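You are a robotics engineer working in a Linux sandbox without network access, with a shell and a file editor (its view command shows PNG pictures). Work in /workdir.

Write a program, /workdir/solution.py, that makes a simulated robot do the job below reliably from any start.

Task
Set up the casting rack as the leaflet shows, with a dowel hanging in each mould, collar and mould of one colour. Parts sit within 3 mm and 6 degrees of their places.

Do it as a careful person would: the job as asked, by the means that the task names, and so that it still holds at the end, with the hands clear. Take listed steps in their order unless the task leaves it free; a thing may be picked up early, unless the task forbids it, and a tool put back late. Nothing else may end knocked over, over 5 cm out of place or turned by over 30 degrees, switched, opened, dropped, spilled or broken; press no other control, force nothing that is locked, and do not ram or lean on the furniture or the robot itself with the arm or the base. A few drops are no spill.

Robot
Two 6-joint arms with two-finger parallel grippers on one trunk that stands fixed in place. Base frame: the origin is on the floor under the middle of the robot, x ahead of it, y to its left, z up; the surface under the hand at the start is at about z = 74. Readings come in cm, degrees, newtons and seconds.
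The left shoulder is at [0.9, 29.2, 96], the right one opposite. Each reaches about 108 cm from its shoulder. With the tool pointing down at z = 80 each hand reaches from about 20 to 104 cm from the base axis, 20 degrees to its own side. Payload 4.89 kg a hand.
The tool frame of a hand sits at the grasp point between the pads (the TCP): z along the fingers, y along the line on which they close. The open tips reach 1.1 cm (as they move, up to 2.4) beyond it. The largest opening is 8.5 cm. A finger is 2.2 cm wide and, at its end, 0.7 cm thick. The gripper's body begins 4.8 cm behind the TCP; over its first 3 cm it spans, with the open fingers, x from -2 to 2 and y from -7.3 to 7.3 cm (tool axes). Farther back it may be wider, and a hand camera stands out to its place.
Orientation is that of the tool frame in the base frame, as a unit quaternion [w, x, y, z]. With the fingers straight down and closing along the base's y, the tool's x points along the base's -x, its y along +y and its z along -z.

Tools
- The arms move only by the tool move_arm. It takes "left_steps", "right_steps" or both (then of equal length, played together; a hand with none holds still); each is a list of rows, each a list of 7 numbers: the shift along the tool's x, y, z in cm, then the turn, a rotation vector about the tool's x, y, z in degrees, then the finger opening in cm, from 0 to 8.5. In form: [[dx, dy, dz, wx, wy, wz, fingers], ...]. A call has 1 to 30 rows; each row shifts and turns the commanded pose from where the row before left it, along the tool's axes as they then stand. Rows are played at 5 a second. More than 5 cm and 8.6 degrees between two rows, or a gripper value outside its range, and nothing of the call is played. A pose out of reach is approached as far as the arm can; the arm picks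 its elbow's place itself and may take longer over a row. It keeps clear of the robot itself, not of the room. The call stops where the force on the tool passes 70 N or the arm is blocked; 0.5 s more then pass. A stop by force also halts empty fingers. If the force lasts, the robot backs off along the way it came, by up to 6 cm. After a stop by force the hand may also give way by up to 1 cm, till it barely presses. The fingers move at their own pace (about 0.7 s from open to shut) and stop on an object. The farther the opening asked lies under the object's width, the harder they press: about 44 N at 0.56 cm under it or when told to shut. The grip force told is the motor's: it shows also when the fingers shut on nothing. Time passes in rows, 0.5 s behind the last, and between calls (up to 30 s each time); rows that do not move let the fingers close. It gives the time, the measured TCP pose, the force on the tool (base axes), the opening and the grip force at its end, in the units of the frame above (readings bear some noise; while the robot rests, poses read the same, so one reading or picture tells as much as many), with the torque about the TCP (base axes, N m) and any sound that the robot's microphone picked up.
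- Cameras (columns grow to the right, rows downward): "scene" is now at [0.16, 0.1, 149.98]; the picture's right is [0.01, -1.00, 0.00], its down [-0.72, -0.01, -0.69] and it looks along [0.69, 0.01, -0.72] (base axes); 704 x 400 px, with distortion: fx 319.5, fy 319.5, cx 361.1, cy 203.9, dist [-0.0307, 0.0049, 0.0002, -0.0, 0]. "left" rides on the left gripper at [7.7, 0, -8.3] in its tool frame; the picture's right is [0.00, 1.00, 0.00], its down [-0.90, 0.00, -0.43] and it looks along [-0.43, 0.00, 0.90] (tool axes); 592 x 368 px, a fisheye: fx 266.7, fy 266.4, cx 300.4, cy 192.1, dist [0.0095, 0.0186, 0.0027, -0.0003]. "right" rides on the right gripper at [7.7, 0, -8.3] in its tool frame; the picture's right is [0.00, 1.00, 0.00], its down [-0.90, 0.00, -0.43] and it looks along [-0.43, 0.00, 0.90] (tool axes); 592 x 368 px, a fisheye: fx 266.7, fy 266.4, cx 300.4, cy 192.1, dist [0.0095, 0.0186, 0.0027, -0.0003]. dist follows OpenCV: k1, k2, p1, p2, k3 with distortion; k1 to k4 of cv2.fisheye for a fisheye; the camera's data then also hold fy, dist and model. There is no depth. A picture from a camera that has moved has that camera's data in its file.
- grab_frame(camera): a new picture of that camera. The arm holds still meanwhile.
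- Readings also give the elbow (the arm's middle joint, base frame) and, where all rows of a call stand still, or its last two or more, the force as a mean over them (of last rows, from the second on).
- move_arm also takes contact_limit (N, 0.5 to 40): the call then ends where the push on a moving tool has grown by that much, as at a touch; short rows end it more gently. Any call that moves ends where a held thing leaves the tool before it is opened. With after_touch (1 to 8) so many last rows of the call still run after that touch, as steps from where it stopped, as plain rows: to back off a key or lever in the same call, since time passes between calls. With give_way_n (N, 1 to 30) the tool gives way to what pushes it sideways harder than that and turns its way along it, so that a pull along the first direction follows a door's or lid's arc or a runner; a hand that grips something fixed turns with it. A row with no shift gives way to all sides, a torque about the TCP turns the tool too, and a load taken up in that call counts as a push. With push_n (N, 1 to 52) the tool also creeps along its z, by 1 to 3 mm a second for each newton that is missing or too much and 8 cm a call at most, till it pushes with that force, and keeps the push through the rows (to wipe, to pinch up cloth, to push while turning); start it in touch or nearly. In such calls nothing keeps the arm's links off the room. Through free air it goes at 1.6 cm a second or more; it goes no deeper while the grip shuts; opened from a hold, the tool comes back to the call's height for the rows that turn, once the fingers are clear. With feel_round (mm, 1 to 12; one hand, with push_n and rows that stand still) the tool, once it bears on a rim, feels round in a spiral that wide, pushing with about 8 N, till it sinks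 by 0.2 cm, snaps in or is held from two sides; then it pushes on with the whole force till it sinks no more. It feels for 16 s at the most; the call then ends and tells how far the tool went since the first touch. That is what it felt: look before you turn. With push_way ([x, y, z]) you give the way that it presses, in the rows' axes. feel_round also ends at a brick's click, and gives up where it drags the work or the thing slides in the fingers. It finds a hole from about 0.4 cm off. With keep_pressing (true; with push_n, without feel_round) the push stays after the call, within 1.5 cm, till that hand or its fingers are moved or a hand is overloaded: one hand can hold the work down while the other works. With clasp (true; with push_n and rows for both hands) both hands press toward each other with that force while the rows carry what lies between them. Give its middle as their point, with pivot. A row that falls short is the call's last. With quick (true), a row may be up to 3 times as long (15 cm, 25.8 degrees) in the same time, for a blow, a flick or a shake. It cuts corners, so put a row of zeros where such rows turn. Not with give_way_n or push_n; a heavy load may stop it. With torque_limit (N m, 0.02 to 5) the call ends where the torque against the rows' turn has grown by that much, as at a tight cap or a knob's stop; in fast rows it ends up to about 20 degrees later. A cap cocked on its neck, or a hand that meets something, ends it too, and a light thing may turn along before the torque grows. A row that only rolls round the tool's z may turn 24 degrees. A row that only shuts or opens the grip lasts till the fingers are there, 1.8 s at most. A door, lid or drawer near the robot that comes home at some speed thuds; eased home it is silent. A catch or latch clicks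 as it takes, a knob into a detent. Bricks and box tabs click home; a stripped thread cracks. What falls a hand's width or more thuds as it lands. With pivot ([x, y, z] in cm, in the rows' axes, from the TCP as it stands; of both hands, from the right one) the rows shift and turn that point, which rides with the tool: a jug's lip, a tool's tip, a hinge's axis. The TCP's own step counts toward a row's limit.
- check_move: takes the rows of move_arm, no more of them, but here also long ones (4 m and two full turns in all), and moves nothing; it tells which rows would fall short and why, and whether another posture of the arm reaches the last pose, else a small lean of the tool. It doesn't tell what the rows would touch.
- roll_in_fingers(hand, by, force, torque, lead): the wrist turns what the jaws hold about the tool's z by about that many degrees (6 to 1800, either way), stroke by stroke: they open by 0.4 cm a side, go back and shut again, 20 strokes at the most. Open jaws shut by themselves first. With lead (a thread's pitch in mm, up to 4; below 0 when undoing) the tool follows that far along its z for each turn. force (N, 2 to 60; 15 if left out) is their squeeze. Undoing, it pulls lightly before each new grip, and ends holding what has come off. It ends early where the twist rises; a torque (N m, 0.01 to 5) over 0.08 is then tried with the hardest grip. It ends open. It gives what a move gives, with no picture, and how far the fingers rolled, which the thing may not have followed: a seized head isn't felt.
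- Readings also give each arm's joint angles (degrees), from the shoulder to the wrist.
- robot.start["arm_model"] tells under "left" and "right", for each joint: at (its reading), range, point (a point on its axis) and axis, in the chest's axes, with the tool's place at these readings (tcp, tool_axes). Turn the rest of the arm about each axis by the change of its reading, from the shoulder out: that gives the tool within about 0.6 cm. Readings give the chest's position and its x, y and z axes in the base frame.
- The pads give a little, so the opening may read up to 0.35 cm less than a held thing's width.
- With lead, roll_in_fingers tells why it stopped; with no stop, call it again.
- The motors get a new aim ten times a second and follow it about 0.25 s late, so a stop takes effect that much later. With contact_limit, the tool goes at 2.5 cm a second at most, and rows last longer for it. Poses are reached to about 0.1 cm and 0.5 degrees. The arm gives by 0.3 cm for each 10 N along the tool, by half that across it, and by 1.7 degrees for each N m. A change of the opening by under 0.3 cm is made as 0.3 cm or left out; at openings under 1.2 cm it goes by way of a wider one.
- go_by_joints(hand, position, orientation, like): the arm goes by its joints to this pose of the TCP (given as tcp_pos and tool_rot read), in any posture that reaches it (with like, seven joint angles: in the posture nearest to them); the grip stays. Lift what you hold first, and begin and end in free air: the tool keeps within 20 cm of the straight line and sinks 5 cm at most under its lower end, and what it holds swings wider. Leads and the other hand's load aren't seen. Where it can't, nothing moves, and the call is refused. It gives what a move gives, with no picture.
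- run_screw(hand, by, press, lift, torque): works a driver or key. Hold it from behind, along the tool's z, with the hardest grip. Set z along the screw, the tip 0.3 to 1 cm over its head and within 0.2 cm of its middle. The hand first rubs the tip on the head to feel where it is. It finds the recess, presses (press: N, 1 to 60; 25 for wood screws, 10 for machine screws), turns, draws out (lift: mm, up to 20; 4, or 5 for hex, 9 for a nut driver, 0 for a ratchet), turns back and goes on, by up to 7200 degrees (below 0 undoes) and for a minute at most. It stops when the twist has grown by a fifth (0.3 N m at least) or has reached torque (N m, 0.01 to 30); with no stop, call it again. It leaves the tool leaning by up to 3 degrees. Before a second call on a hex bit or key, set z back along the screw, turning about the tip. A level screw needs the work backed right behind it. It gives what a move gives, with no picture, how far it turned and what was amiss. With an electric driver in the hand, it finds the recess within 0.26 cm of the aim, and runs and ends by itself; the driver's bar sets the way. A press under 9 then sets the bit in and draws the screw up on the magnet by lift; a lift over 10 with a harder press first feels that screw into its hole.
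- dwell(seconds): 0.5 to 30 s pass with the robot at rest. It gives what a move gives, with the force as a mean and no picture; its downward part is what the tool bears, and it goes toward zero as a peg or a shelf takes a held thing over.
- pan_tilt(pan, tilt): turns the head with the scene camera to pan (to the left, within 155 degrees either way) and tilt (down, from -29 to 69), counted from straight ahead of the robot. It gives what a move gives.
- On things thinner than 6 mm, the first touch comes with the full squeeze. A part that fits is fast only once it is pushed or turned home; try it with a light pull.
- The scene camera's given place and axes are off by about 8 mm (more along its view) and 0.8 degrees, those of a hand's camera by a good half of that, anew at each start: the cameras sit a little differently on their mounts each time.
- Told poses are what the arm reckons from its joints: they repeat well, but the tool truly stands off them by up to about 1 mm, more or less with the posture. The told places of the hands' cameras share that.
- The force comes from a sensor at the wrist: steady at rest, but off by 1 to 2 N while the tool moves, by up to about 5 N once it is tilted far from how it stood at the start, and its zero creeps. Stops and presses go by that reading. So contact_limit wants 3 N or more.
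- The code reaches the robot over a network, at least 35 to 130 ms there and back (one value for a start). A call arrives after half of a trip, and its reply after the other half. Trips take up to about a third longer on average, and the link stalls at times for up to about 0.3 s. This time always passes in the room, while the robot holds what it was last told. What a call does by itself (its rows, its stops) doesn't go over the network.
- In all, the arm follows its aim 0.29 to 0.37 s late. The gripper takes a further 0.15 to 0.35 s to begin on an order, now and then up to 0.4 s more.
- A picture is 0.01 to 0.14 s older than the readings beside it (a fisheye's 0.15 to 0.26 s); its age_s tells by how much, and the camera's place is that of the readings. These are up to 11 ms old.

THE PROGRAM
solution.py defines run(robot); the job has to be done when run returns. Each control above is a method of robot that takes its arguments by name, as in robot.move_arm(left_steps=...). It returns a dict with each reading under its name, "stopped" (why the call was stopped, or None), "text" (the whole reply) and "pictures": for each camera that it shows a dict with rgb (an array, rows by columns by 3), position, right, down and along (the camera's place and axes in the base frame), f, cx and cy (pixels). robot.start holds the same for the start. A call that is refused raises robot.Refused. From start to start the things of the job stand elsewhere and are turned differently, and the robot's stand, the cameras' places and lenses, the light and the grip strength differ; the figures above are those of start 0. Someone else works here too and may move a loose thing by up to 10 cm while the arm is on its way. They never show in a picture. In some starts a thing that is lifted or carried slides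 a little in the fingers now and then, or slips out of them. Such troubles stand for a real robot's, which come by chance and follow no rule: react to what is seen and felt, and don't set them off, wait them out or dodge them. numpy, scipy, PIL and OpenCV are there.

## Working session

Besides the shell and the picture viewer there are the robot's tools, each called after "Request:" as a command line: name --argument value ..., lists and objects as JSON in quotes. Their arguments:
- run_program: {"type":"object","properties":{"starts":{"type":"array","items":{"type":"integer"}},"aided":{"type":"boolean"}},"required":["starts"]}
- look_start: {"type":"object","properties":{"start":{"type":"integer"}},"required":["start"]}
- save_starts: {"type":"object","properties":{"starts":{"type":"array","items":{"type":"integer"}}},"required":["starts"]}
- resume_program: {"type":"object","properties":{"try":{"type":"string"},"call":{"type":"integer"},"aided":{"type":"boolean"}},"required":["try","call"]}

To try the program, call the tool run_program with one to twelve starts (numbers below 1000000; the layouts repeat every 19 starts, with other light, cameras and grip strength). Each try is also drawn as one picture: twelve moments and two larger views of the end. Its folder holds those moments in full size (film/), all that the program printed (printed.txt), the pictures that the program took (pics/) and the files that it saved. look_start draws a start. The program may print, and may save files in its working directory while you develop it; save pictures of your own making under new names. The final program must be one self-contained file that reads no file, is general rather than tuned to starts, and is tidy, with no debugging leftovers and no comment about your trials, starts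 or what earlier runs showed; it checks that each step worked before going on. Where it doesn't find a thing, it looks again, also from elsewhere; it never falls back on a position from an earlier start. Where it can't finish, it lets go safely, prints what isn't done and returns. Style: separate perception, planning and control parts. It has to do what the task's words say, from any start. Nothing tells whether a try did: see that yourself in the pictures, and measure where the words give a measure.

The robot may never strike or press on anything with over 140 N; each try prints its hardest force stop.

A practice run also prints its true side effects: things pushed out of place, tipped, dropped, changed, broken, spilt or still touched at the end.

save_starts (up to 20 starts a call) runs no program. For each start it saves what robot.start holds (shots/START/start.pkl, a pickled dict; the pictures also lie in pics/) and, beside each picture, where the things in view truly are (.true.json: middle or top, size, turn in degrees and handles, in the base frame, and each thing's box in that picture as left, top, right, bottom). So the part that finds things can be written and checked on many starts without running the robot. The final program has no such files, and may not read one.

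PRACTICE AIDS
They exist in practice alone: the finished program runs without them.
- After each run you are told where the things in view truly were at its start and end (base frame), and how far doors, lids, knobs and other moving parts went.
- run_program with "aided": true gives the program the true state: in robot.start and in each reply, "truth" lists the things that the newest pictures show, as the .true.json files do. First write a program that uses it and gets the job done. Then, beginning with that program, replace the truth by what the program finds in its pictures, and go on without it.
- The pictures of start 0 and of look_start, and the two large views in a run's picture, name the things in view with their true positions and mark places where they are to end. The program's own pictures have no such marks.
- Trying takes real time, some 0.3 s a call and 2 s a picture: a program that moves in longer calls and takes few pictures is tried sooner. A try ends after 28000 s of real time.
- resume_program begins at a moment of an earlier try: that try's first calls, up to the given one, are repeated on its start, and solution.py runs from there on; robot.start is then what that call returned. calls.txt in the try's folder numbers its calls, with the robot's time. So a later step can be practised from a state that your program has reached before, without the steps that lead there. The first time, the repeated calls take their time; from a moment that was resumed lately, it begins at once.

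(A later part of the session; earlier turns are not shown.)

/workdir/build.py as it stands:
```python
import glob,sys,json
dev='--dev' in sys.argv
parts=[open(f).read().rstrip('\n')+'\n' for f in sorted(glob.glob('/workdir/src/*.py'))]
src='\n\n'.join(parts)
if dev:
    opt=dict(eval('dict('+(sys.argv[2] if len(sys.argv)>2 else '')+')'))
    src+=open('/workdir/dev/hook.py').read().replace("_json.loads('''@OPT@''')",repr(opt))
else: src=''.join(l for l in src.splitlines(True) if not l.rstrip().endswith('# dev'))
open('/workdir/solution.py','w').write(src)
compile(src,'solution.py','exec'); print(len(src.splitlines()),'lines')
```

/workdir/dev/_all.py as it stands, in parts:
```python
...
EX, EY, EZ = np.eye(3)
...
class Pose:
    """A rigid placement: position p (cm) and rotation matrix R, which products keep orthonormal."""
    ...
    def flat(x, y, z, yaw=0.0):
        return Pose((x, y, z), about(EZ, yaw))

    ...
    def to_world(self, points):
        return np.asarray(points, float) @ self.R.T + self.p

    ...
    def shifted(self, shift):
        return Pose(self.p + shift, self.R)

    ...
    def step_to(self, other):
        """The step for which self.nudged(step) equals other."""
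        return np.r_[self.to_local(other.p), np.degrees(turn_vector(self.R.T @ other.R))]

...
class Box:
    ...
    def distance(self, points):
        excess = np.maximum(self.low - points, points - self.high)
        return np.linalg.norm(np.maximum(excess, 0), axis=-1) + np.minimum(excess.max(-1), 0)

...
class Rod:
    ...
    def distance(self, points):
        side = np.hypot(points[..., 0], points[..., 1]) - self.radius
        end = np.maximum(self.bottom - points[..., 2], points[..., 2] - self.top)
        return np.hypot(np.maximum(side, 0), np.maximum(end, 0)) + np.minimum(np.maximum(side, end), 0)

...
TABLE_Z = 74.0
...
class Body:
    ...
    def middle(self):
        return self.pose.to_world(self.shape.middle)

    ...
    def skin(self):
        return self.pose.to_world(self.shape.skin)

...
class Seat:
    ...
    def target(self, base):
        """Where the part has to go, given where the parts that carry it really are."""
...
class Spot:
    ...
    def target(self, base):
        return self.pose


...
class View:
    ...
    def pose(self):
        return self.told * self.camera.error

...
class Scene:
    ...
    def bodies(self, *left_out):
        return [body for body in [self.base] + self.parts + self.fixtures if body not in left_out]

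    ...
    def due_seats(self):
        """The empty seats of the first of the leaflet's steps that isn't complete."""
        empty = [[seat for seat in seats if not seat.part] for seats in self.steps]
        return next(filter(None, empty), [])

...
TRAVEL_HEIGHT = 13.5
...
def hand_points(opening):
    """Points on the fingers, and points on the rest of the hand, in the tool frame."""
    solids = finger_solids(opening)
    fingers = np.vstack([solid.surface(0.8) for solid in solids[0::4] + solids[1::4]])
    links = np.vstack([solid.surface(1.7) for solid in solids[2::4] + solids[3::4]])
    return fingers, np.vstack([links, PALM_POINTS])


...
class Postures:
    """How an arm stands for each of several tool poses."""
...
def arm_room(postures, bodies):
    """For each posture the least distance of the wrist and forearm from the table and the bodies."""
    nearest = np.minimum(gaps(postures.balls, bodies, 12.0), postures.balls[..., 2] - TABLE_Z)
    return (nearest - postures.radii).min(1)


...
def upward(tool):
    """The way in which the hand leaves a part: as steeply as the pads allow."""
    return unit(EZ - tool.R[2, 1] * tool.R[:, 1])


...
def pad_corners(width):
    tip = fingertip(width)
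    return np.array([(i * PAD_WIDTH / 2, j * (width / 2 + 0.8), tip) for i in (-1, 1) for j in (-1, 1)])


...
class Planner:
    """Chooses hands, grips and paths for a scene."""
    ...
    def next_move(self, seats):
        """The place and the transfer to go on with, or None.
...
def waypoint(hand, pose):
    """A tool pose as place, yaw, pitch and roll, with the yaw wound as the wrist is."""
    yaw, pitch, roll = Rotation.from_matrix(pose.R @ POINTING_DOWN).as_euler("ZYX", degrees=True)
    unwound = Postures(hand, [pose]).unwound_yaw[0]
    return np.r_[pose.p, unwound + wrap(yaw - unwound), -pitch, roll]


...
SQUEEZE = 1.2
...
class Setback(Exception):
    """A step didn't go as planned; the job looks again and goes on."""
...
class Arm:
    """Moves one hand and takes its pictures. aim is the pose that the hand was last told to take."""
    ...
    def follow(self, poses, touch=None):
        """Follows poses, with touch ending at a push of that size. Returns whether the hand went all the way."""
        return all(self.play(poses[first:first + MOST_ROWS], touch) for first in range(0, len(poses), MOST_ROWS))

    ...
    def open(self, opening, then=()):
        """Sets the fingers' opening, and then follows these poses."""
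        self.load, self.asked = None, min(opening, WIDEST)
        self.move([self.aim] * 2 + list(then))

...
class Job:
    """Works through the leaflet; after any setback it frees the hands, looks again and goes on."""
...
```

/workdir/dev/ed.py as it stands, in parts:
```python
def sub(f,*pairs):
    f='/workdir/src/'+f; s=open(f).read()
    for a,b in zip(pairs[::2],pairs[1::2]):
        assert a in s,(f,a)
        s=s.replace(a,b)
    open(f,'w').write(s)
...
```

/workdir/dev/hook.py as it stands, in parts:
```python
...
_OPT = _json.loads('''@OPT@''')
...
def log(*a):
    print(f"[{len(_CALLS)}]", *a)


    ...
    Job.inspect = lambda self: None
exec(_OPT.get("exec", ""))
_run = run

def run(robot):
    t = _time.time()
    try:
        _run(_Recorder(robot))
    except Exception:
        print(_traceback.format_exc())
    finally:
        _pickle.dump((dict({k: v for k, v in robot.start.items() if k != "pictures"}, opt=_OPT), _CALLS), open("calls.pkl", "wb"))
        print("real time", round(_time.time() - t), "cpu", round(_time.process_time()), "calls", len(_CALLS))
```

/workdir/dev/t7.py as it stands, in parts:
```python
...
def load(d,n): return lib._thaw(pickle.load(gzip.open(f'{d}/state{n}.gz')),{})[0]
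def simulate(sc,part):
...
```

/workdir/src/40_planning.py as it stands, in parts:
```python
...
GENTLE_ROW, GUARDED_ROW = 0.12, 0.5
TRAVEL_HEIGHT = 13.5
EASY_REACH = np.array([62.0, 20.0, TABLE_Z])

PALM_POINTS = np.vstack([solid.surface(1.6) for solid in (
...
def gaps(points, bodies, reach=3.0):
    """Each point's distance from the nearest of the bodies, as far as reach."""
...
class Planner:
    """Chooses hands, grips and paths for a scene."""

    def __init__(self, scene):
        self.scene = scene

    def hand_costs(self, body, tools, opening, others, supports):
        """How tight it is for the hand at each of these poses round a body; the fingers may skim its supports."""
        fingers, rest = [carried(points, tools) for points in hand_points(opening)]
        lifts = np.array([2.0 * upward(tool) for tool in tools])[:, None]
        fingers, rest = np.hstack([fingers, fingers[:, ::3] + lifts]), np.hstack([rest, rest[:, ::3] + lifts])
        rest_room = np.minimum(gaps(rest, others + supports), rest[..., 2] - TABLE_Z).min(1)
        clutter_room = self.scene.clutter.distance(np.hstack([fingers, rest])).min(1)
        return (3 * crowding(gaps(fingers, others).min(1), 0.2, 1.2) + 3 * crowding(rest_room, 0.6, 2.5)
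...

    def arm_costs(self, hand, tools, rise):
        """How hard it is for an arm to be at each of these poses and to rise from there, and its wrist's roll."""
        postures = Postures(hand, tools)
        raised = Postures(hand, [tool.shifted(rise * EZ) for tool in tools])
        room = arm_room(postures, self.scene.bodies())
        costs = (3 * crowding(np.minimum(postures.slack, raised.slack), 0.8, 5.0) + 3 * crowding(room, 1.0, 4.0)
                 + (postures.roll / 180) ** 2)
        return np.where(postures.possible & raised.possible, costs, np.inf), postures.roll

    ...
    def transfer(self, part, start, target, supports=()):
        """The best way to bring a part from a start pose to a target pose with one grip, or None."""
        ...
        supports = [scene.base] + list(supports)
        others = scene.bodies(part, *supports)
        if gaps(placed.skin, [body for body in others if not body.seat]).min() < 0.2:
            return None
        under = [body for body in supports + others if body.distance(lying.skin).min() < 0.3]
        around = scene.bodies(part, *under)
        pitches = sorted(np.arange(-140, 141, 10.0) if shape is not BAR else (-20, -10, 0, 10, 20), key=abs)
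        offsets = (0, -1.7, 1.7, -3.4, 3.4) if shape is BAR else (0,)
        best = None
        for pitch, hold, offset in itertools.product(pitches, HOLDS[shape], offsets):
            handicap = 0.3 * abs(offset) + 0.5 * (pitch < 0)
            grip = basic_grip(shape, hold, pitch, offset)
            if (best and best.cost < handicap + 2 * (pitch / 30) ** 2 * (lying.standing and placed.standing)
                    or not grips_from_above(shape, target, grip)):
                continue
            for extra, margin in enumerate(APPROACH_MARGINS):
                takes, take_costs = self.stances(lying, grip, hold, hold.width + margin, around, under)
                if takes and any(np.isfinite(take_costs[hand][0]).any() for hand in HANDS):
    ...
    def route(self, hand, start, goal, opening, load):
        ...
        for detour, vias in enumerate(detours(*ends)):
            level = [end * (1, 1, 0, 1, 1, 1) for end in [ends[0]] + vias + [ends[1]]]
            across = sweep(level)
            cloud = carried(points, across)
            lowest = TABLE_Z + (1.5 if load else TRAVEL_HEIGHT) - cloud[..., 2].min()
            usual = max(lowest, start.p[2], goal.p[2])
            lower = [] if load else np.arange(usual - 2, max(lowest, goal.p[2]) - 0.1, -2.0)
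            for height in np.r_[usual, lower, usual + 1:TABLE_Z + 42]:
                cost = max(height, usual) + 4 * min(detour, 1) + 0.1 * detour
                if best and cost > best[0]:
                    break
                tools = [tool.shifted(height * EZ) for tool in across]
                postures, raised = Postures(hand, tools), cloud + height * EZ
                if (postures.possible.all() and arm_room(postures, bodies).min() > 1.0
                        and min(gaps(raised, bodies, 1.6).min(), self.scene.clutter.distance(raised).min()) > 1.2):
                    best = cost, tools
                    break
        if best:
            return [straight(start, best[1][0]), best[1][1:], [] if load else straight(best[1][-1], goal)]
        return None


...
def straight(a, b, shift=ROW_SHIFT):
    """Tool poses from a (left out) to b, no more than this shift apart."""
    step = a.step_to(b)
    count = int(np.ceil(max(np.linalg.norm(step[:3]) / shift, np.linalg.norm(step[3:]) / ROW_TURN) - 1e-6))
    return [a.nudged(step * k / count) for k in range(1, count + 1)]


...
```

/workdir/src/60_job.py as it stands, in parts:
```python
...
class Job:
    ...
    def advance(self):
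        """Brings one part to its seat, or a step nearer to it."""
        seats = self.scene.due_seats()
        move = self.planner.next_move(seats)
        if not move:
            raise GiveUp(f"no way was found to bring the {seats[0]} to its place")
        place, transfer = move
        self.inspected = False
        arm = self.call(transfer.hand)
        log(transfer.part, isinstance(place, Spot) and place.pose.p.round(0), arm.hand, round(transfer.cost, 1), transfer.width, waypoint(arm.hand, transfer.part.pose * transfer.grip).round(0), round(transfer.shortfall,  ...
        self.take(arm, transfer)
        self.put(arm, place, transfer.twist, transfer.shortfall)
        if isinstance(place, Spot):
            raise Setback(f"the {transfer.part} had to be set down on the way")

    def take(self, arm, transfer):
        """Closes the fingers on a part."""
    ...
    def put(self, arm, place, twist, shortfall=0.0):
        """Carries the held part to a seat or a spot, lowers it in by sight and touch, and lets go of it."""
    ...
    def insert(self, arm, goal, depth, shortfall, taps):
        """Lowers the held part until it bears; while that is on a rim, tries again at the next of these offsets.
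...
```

```bash
cd /workdir; cat > dev/t9.py <<'E'
from t7 import *
sc=load('runs/013_start26',26); pl=Planner(sc)
for b in sc.bodies(): print(b, b.middle.round(1), round(b.pose.yaw))
print(sc.table[0].p, sc.table[0].yaw, sc.table[1])
place,t=pl.next_move(sc.due_seats()); p=t.part
tool=p.pose*t.grip
tips = tool.to_world(pad_corners(t.width))[:, 2].min(); over = p.skin[:, 2].max() + 1.5 - tips
hover = tool.shifted(max(TABLE_Z + TRAVEL_HEIGHT - tips, over) * upward(tool))
print(t.hand,waypoint(t.hand,tool).round(1),waypoint(t.hand,hover).round(1))
P=Postures(t.hand,[hover]); print(P.possible,P.slack,P.roll,arm_room(P,sc.bodies()))
pts=hover.to_world(np.vstack(hand_points(t.opening)))
for b in sc.bodies(): 
    g=b.distance(pts).min()
    if g<3: print(b,g)
print(sc.clutter.distance(pts).min(), pts[:,2].min()-TABLE_Z)
E
python3 dev/t9.py
```

```text
base [69.2  0.2 75.1] -91
upright [86.1 31.6 80. ] 59
upright [90.7 39.8 80. ] 54
purple mould [ 49.1 -31.   76.4] -13
yellow mould [ 66.5 -34.7  76.4] 0
pink mould [ 56.2 -27.8  76.4] 0
teal mould [ 66.5 -26.8  76.4] 0
purple dowel [ 82.5 -32.2  80.4] 0
yellow dowel [ 82.5 -36.2  80.4] 0
pink dowel [ 83.1 -23.6  80.4] 0
teal dowel [ 82.6 -27.8  80.4] 0
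jacket [57.8 36.8 75.8] 0
jacket [54.7 24.8 75.8] 0
jacket [49.6 33.7 75.8] -4
jacket [65.9 26.3 75.8] 0
spirit level [ 93.9 -31.9  74.9] 0
bar [52.7 -2.8 75.9] 73
leaflet [93.8  1.2 85.6] -92
wall [103.8   0.8 114. ] 0
next table [ 71.6 -68.   76.5] 0
[71.632  0.75  74.   ] 0.0 [26.868 46.25 ]
right [ 93.4 -32.5  77.4  45.   30.   -0. ] [ 93.4 -32.5  90.1  45.   30.   -0. ]
[ True] [12.4669206] [-50.11866976] [5.7]
wall 1.0711114907456825
3.7556455 13.684997493242676
```

```bash
cd /workdir; cat dev/ed.py; python3 - <<'E'
import sys; sys.path.insert(0,'dev')
from ed import *
f='src/40_planning.py'
sub(f,'''                cost = max(height, usual) + 4 * min(detour, 1) + 0.1 * detour
                if best and cost > best[0]:
                    break
                tools = [tool.shifted(height * EZ) for tool in across]
                postures, raised = Postures(hand, tools), cloud + height * EZ
                if (postures.possible.all() and arm_room(postures, bodies).min() > 1.0
                        and min(gaps(raised, bodies, 1.6).min(), self.scene.clutter.distance(raised).min()) > 1.2):
                    best = cost, tools
                    break
        if best:
            return [straight(start, best[1][0]), best[1][1:], [] if load else straight(best[1][-1], goal)]
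        return None
''','''                cost = max(height, usual) + 4 * min(detour, 1) + 0.1 * detour
                if cost >= least:
                    break
                tools = [tool.shifted(height * EZ) for tool in across]
                postures, raised = Postures(hand, tools), cloud + height * EZ
                if postures.possible.all() and arm_room(postures, bodies).min() > 1.0:
                    room = min(gaps(raised, bodies, AMPLE_ROOM).min(), self.scene.clutter.distance(raised).min())
                    cost += 100 * (AMPLE_ROOM - room)
                    if room > LEAST_ROOM and cost < least:
                        best, least = tools, cost
        return best and [straight(start, best[0]), best[1:], [] if load else straight(best[-1], goal)]
''')
sub(f,'''        best = None
        for detour, vias''','''        best, least = None, np.inf
        for detour, vias''')
sub(f,'''TRAVEL_HEIGHT = 13.5
''','''TRAVEL_HEIGHT = 13.5
LEAST_ROOM, AMPLE_ROOM = 0.5, 1.2
''')
sub(f,'''    """Chooses hands, grips and paths for a scene."""

    def __init__(self, scene):
        self.scene = scene
''','''    """Chooses hands, grips and paths for a scene. tried holds the stances that have led to nothing of late."""

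    def __init__(self, scene):
        self.scene = scene
        self.tried = []
''')
sub(f,'''                 + (postures.roll / 180) ** 2)
''','''                 + (postures.roll / 180) ** 2 + [self.attempts(hand, tool) for tool in tools])
''')
sub(f,'''    def arm_costs(self''','''    def attempts(self, hand, tool):
        """How often a stance like this one has been tried."""
        steps = [tool.step_to(other) for other_hand, other in self.tried if other_hand == hand]
        return sum(np.linalg.norm(step[:3]) < 2.5 and np.linalg.norm(step[3:]) < 25 for step in steps)

    def arm_costs(self''')
f='src/60_job.py'
sub(f,'''        self.take(arm, transfer)
        self.put(arm, place, transfer.twist, transfer.shortfall)
''','''        target = place.target(self.scene.base) * Pose.flat(0, 0, 0, transfer.twist)
        self.planner.tried += [(arm.hand, pose * transfer.grip) for pose in (transfer.part.pose, target)]
        self.take(arm, transfer)
        self.put(arm, place, transfer.twist, transfer.shortfall)
        self.planner.tried.clear()
''')
E
cat >> dev/t9.py <<'E'
t0=time.time(); print(simulate(sc,p), time.time()-t0)
E
python3 dev/t9.py | tail -3
```

```text
def sub(f,*pairs):
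    f='/workdir/src/'+f; s=open(f).read()
    for a,b in zip(pairs[::2],pairs[1::2]):
        assert a in s,(f,a)
        s=s.replace(a,b)
    open(f,'w').write(s)
def between(f,a,b,new):
    f='/workdir/src/'+f; s=open(f).read(); i=s.index(a); j=s.index(b,i) if b else len(s)
    open(f,'w').write(s[:i]+new+s[j:])
wall 1.0711114907456825
3.7556455 13.684997493242676
['r5/30', 'NOROUTE-take'] 0.40938663482666016Traceback (most recent call last):
  File "<stdin>", line 4, in <module>
  File "/workdir/dev/ed.py", line 2, in sub
    f='/workdir/src/'+f; s=open(f).read()
                           ~~~~^^^
FileNotFoundError: [Errno 2] No such file or directory: '/workdir/src/src/40_planning.py'
```

```bash
cd /workdir; python3 - <<'E'
import sys; sys.path.insert(0,'dev')
from ed import *
f='40_planning.py'
sub(f,'''                cost = max(height, usual) + 4 * min(detour, 1) + 0.1 * detour
                if best and cost > best[0]:
                    break
                tools = [tool.shifted(height * EZ) for tool in across]
                postures, raised = Postures(hand, tools), cloud + height * EZ
                if (postures.possible.all() and arm_room(postures, bodies).min() > 1.0
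                        and min(gaps(raised, bodies, 1.6).min(), self.scene.clutter.distance(raised).min()) > 1.2):
                    best = cost, tools
                    break
        if best:
            return [straight(start, best[1][0]), best[1][1:], [] if load else straight(best[1][-1], goal)]
        return None
''','''                cost = max(height, usual) + 4 * min(detour, 1) + 0.1 * detour
                if cost >= least:
                    break
                tools = [tool.shifted(height * EZ) for tool in across]
                postures, raised = Postures(hand, tools), cloud + height * EZ
                if postures.possible.all() and arm_room(postures, bodies).min() > 1.0:
                    room = min(gaps(raised, bodies, AMPLE_ROOM).min(), self.scene.clutter.distance(raised).min())
                    cost += 100 * (AMPLE_ROOM - room)
                    if room > LEAST_ROOM and cost < least:
                        best, least = tools, cost
        return best and [straight(start, best[0]), best[1:], [] if load else straight(best[-1], goal)]
''')
sub(f,'''        best = None
        for detour, vias''','''        best, least = None, np.inf
        for detour, vias''')
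sub(f,'''TRAVEL_HEIGHT = 13.5
''','''TRAVEL_HEIGHT = 13.5
LEAST_ROOM, AMPLE_ROOM = 0.5, 1.2
''')
sub(f,'''    """Chooses hands, grips and paths for a scene."""

    def __init__(self, scene):
        self.scene = scene
''','''    """Chooses hands, grips and paths for a scene. tried holds the stances that have led to nothing of late."""

    def __init__(self, scene):
        self.scene = scene
        self.tried = []
''')
sub(f,'''                 + (postures.roll / 180) ** 2)
''','''                 + (postures.roll / 180) ** 2 + [self.attempts(hand, tool) for tool in tools])
''')
sub(f,'''    def arm_costs(self''','''    def attempts(self, hand, tool):
        """How often a stance like this one has been tried."""
        steps = [tool.step_to(other) for other_hand, other in self.tried if other_hand == hand]
        return sum(np.linalg.norm(step[:3]) < 2.5 and np.linalg.norm(step[3:]) < 25 for step in steps)

    def arm_costs(self''')
f='60_job.py'
sub(f,'''        self.take(arm, transfer)
        self.put(arm, place, transfer.twist, transfer.shortfall)
''','''        target = place.target(self.scene.base) * Pose.flat(0, 0, 0, transfer.twist)
        self.planner.tried += [(arm.hand, pose * transfer.grip) for pose in (transfer.part.pose, target)]
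        self.take(arm, transfer)
        self.put(arm, place, transfer.twist, transfer.shortfall)
        self.planner.tried.clear()
''')
E
python3 dev/t9.py | tail -3; ls shots | head -30
```

```text
wall 1.0711114907456825
3.7556455 13.684997493242676
['r5/30>30S'] 0.7092845439910889
0
1
10
11
12
13
14
15
16
17
18
2
3
4
5
6
7
8
9
```

```bash
cd /workdir; python3 - <<'E'
s=open('dev/hook.py').read()
s=s.replace('''exec(_OPT.get("exec", ""))
''','''_move, _leave, _DROPS, _SEATED = Arm.move, Job.leave, list(_OPT.get("drop", [])), [0]


class _Enough(BaseException):
    pass


def _new_move(self, poses, touch=None):
    if self.load and _DROPS and _DROPS[0][0] in self.load.part.shape.name and len(poses) > 8 and not touch:
        share = _DROPS.pop(0)[1]
        if share is not None:
            self.follow(poses[:max(2, int(share * len(poses)))])
            part, asked, self.load = self.load.part, self.asked, None
            log("DROP", part, part.middle.round(1))
            self.asked = asked + SQUEEZE + 0.7
            self.follow([self.aim] * 2)
            self.asked, self.dropped = asked, part
            self.follow([self.aim] * 2)
            raise Setback(f"the {part} slipped out of the fingers")
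    return _move(self, poses, touch)


def _new_leave(self, arm, place, shortfall):
    _leave(self, arm, place, shortfall)
    _SEATED[0] += isinstance(place, Seat)
    if _SEATED[0] >= _OPT.get("seats", 999):
        raise _Enough()


Arm.move, Job.leave = _new_move, _new_leave
exec(_OPT.get("exec", ""))
''')
s=s.replace('''    except Exception:
        print(_traceback''','''    except _Enough:
        print("Stopped: enough")
    except Exception:
        print(_traceback''')
open('dev/hook.py','w').write(s)
E
ls runs/013_start27/*.gz; python3 build.py --dev "state='/workdir/runs/013_start27/state156.gz',drop=[('dowel',0.35)],seats=1"; head -3 runs/013_start27/calls.txt; sed -n 154,158p runs/013_start27/calls.txt | cut -c1-150
```

```text
runs/013_start27/state101.gz
runs/013_start27/state111.gz
runs/013_start27/state123.gz
runs/013_start27/state135.gz
runs/013_start27/state145.gz
runs/013_start27/state155.gz
runs/013_start27/state168.gz
runs/013_start27/state180.gz
runs/013_start27/state191.gz
runs/013_start27/state26.gz
runs/013_start27/state36.gz
runs/013_start27/state47.gz
runs/013_start27/state59.gz
runs/013_start27/state69.gz
runs/013_start27/state80.gz
runs/013_start27/state91.gz
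2124 lines
1 2.9 s move_arm
2 3.2 s grab_frame
3 5.2 s move_arm
154 433.2 s move_arm
155 433.6 s grab_frame
156 439.9 s move_arm
157 445.7 s move_arm
158 446.1 s grab_frame
```

```bash
cd /workdir; python3 build.py --dev "state='/workdir/runs/013_start27/state155.gz',drop=[('dowel',0.35)],seats=1"
```

```text
2124 lines
```

Request:
resume_program --try "013_start27" --call 155

```text
start 27: the program ran to its end; ended at 525 s after 35 calls; force stops 0; side effects: none; picture: runs/014_start27/film.png
truly, at the start (base frame, cm): casting rack base middle [75.3, -0.2, 75.1], turned -87.0 degrees; round spirit level middle [85.2, -4.2, 74.9], turned -143.0 degrees; mould jacket middle [61.2, 24.8, 75.7], turned 79.0 degrees; silicone mould middle [72.4, -27.8, 76.4], turned 169.0 degrees; collared dowel middle [86.6, -33.6, 80.4], turned 90.0 degrees; mould jacket middle [63.8, 36.4, 75.7], turned -178.0 degrees; silicone mould middle [70.2, -39.8, 76.4], turned 167.0 degrees; collared dowel middle [86.8, -37.6, 80.4], turned 90.0 degrees; mould jacket middle [73.4, 25.4, 75.7], turned 105.0 degrees; silicone mould middle [60.5, -38.0, 76.4], turned -111.0 degrees; collared dowel middle [86.7, -25.0, 80.4], turned 90.0 degrees; mould jacket middle [70.9, 41.3, 75.7], turned -169.0 degrees; silicone mould middle [98.3, -39.1, 76.4], turned -150.0 degrees; collared dowel middle [86.4, -29.2, 80.4], turned 90.0 degrees; rack upright middle [100.6, 34.2, 80.0], turned 157.0 degrees; rack upright middle [85.9, 22.5, 80.0], turned 3.0 degrees
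truly, at the end (base frame, cm): casting rack base middle [75.3, -0.2, 75.1], turned -87.0 degrees; round spirit level middle [76.4, -18.2, 76.5], turned -158.0 degrees; mould jacket middle [75.4, -1.4, 77.0], turned 64.0 degrees; silicone mould middle [74.6, 12.1, 77.7], turned -161.0 degrees; collared dowel middle [74.7, 12.1, 83.0], turned 78.0 degrees; mould jacket middle [75.8, -8.2, 77.0], turned 150.0 degrees; silicone mould middle [75.1, 5.5, 77.7], turned -148.0 degrees; collared dowel middle [86.8, -37.6, 80.4], turned 90.0 degrees; mould jacket middle [74.6, 12.2, 77.0], turned 90.0 degrees; silicone mould middle [75.5, -1.4, 77.7], turned -81.0 degrees; collared dowel middle [86.7, -25.0, 80.4], turned 90.0 degrees; mould jacket middle [75.0, 5.4, 77.0], turned 161.0 degrees; silicone mould middle [75.9, -8.2, 77.7], turned -135.0 degrees; collared dowel middle [86.4, -29.2, 80.4], turned 90.0 degrees; rack upright middle [74.3, 17.7, 80.7], turned 93.0 degrees; rack upright middle [76.1, -13.6, 80.7], turned -87.0 degrees
[1] purple dowel False right 1.0 1.78 [ 87. -33.  87. -75.   9.   1.] 0.0
[3]    seen [-0.02  0.01  0.  ] e0.89 p0.91 n71
[5]    seen [-0.02  0.04  0.  ] e0.89 p0.97 n69
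[6]    grip 1.78 1.73 [-0.2  0.2  1.5]
[7] DROP purple dowel [ 86.7 -33.5  95. ]
Looking again: the purple dowel slipped out of the fingers.
[15]   find [('bar', array([75.3,  2.1, 85.4]), 0)] ['purple dowel']
[22]   find [('purple dowel', array([ 86.7, -33.2,  80.4]), 1)] []
[23] purple dowel False right 1.1 1.78 [ 87. -33.  87.  75.   9.  -0.] 0.0
[25]    seen [0.04 0.05 0.  ] e0.89 p0.91 n70
[27]    seen [-0.05 -0.    0.  ] e0.92 p0.97 n73
[28]    grip 1.78 1.76 [0.6 1.3 0.8]
[31]    band -0.9 0.38
[31]    scores [0.91 0.87 0.84 0.86]
[31]    band 0.1 0.39
[31]    held [-0.01  0.18 -0.    1.01 -0.25 -0.  ] e0.84 p0.91 n68
[31]    rack [-0.08  0.05  0.  ] -0.04 e0.95 p0.95 n85
[31]    support [-0.01  0.    0.  ] e0.79 p0.98 n126
[31]    error [0.07 0.14 0.03]
[33]    lowered 0 0 0.01 [0.6 1.3 1. ]
[35]    rack [0.   0.04 0.  ] 0.01 e0.97 p0.95 n86
[35]    support [-0.   -0.05  0.  ] e0.97 p0.98 n95
[35]    verify [ 0.12 -0.01  0.  ] e0.91 p0.91 n57
Stopped: enough
real time 136 cpu 6 calls 35
```

```bash
cd /workdir; python3 build.py --dev "state='/workdir/runs/013_start27/state155.gz',drop=[('dowel',0.55)],seats=1"
```

```text
2124 lines
```

Request:
resume_program --try "013_start27" --call 155

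```text
start 27: the program ran to its end; ended at 528 s after 35 calls; force stops 0; side effects: none; picture: runs/015_start27/film.png
truly, at the start (base frame, cm): casting rack base middle [75.3, -0.2, 75.1], turned -87.0 degrees; round spirit level middle [85.2, -4.2, 74.9], turned -143.0 degrees; mould jacket middle [61.2, 24.8, 75.7], turned 79.0 degrees; silicone mould middle [72.4, -27.8, 76.4], turned 169.0 degrees; collared dowel middle [86.6, -33.6, 80.4], turned 90.0 degrees; mould jacket middle [63.8, 36.4, 75.7], turned -178.0 degrees; silicone mould middle [70.2, -39.8, 76.4], turned 167.0 degrees; collared dowel middle [86.8, -37.6, 80.4], turned 90.0 degrees; mould jacket middle [73.4, 25.4, 75.7], turned 105.0 degrees; silicone mould middle [60.5, -38.0, 76.4], turned -111.0 degrees; collared dowel middle [86.7, -25.0, 80.4], turned 90.0 degrees; mould jacket middle [70.9, 41.3, 75.7], turned -169.0 degrees; silicone mould middle [98.3, -39.1, 76.4], turned -150.0 degrees; collared dowel middle [86.4, -29.2, 80.4], turned 90.0 degrees; rack upright middle [100.6, 34.2, 80.0], turned 157.0 degrees; rack upright middle [85.9, 22.5, 80.0], turned 3.0 degrees
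truly, at the end (base frame, cm): casting rack base middle [75.3, -0.2, 75.1], turned -87.0 degrees; round spirit level middle [76.4, -18.2, 76.5], turned -158.0 degrees; mould jacket middle [75.4, -1.4, 77.0], turned 64.0 degrees; silicone mould middle [74.6, 12.1, 77.7], turned -161.0 degrees; collared dowel middle [87.0, -21.2, 74.7], turned 69.0 degrees; mould jacket middle [75.8, -8.2, 77.0], turned 150.0 degrees; silicone mould middle [75.1, 5.5, 77.7], turned -148.0 degrees; collared dowel middle [75.0, 5.4, 83.0], turned 120.0 degrees; mould jacket middle [74.6, 12.2, 77.0], turned 90.0 degrees; silicone mould middle [75.5, -1.4, 77.7], turned -81.0 degrees; collared dowel middle [86.7, -25.0, 80.4], turned 90.0 degrees; mould jacket middle [75.0, 5.4, 77.0], turned 161.0 degrees; silicone mould middle [75.9, -8.2, 77.7], turned -135.0 degrees; collared dowel middle [86.4, -29.2, 80.4], turned 90.0 degrees; rack upright middle [74.3, 17.8, 80.7], turned 93.0 degrees; rack upright middle [76.1, -13.6, 80.7], turned -87.0 degrees
[1] purple dowel False right 1.0 1.78 [ 87. -33.  87. -75.   9.   1.] 0.0
[3]    seen [-0.02 -0.   -0.  ] e0.86 p0.91 n71
[5]    seen [-0.03  0.04  0.  ] e0.93 p0.97 n69
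[6]    grip 1.78 1.73 [0.  0.  1.5]
[7] DROP purple dowel [ 82.9 -19.3  95. ]
Looking again: the purple dowel slipped out of the fingers.
[15]   find [('bar', array([75.3,  2.1, 85.4]), 0)] ['purple dowel']
[22]   find [('purple dowel', array([76.6, 14.3, 77. ]), 92)] []
[23] yellow dowel False right 0.2 1.78 [ 87. -38.  87.   0.  10.  -0.] 0.0
[25]    seen [-0.08  0.06  0.  ] e0.88 p0.91 n71
[27]    seen [-0.02  0.03  0.  ] e0.91 p0.97 n73
[28]    grip 1.78 1.79 [0.8 1.1 1.2]
[31]    band -1.5 0.34
[31]    scores [0.97 0.93 0.89 0.89]
[31]    band -0.3 0.35
[31]    held [ 0.26 -0.01  0.01 -0.33 -1.48 -0.  ] e0.90 p0.79 n72
[31]    rack [-0.03  0.07  0.  ] 0.06 e0.97 p0.98 n168
[31]    support [-0.02 -0.01  0.  ] e0.98 p0.99 n225
[31]    error [0.33 0.17 0.19]
[33]    lowered 0 0 -0.01 [0.8 1.2 1. ]
[35]    rack [-0. -0.  0.] 0.02 e0.98 p0.98 n175
[35]    support [-0. -0.  0.] e0.98 p0.99 n200
[35]    verify [ 0.05 -0.01 -0.  ] e0.92 p0.85 n58
Stopped: enough
real time 128 cpu 8 calls 35
```

View /workdir/runs/015_start27/film.png

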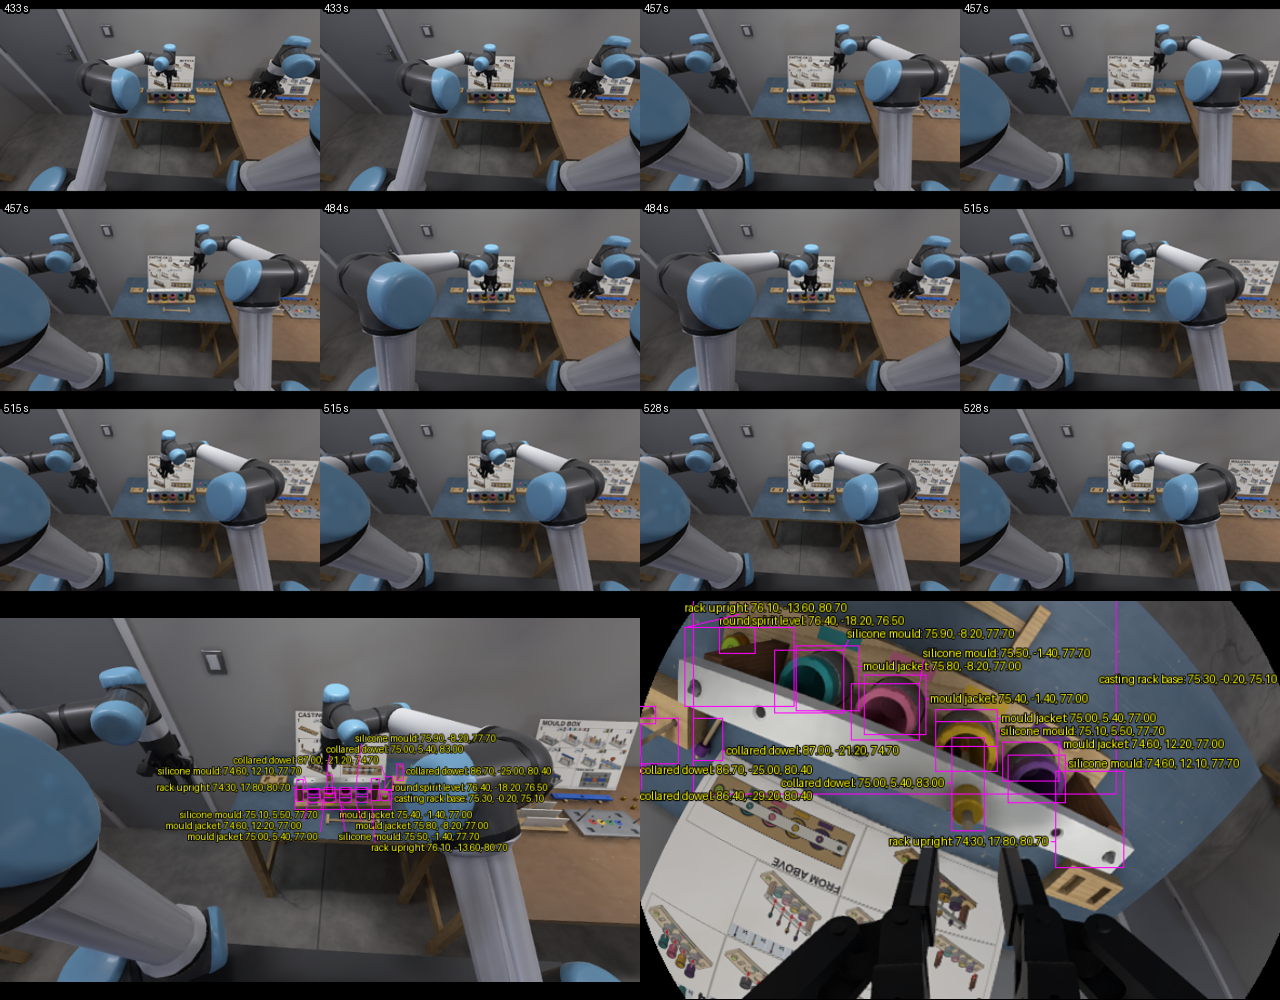

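```bash
cd /workdir; ls runs/015_start27; rm -f v/a.png; python3 - <<'E'
import cv2,glob,numpy as np,re
fs=sorted(glob.glob('runs/015_start27/c*.png'),key=lambda f:int(re.findall(r'c(\d+)\.png',f)[0]))
fs=[f for f in fs if 9<int(re.findall(r'c(\d+)\.png',f)[0])<23]; print(fs)
ims=[cv2.imread(f)[::-1,::-1] for f in fs]
cv2.imwrite('v/a.png',np.vstack([np.hstack(ims[:3]),np.hstack(ims[3:6])]))
E
```

```text
c11.png
c13.png
c15.png
c18.png
c20.png
c22.png
c25.png
c27.png
c3.png
c31.png
c35.png
c5.png
calls.pkl
calls.txt
film
film.png
pics
printed.txt
solution.py
state0.gz
state22.gz
['runs/015_start27/c11.png', 'runs/015_start27/c13.png', 'runs/015_start27/c15.png', 'runs/015_start27/c18.png', 'runs/015_start27/c20.png', 'runs/015_start27/c22.png']
```

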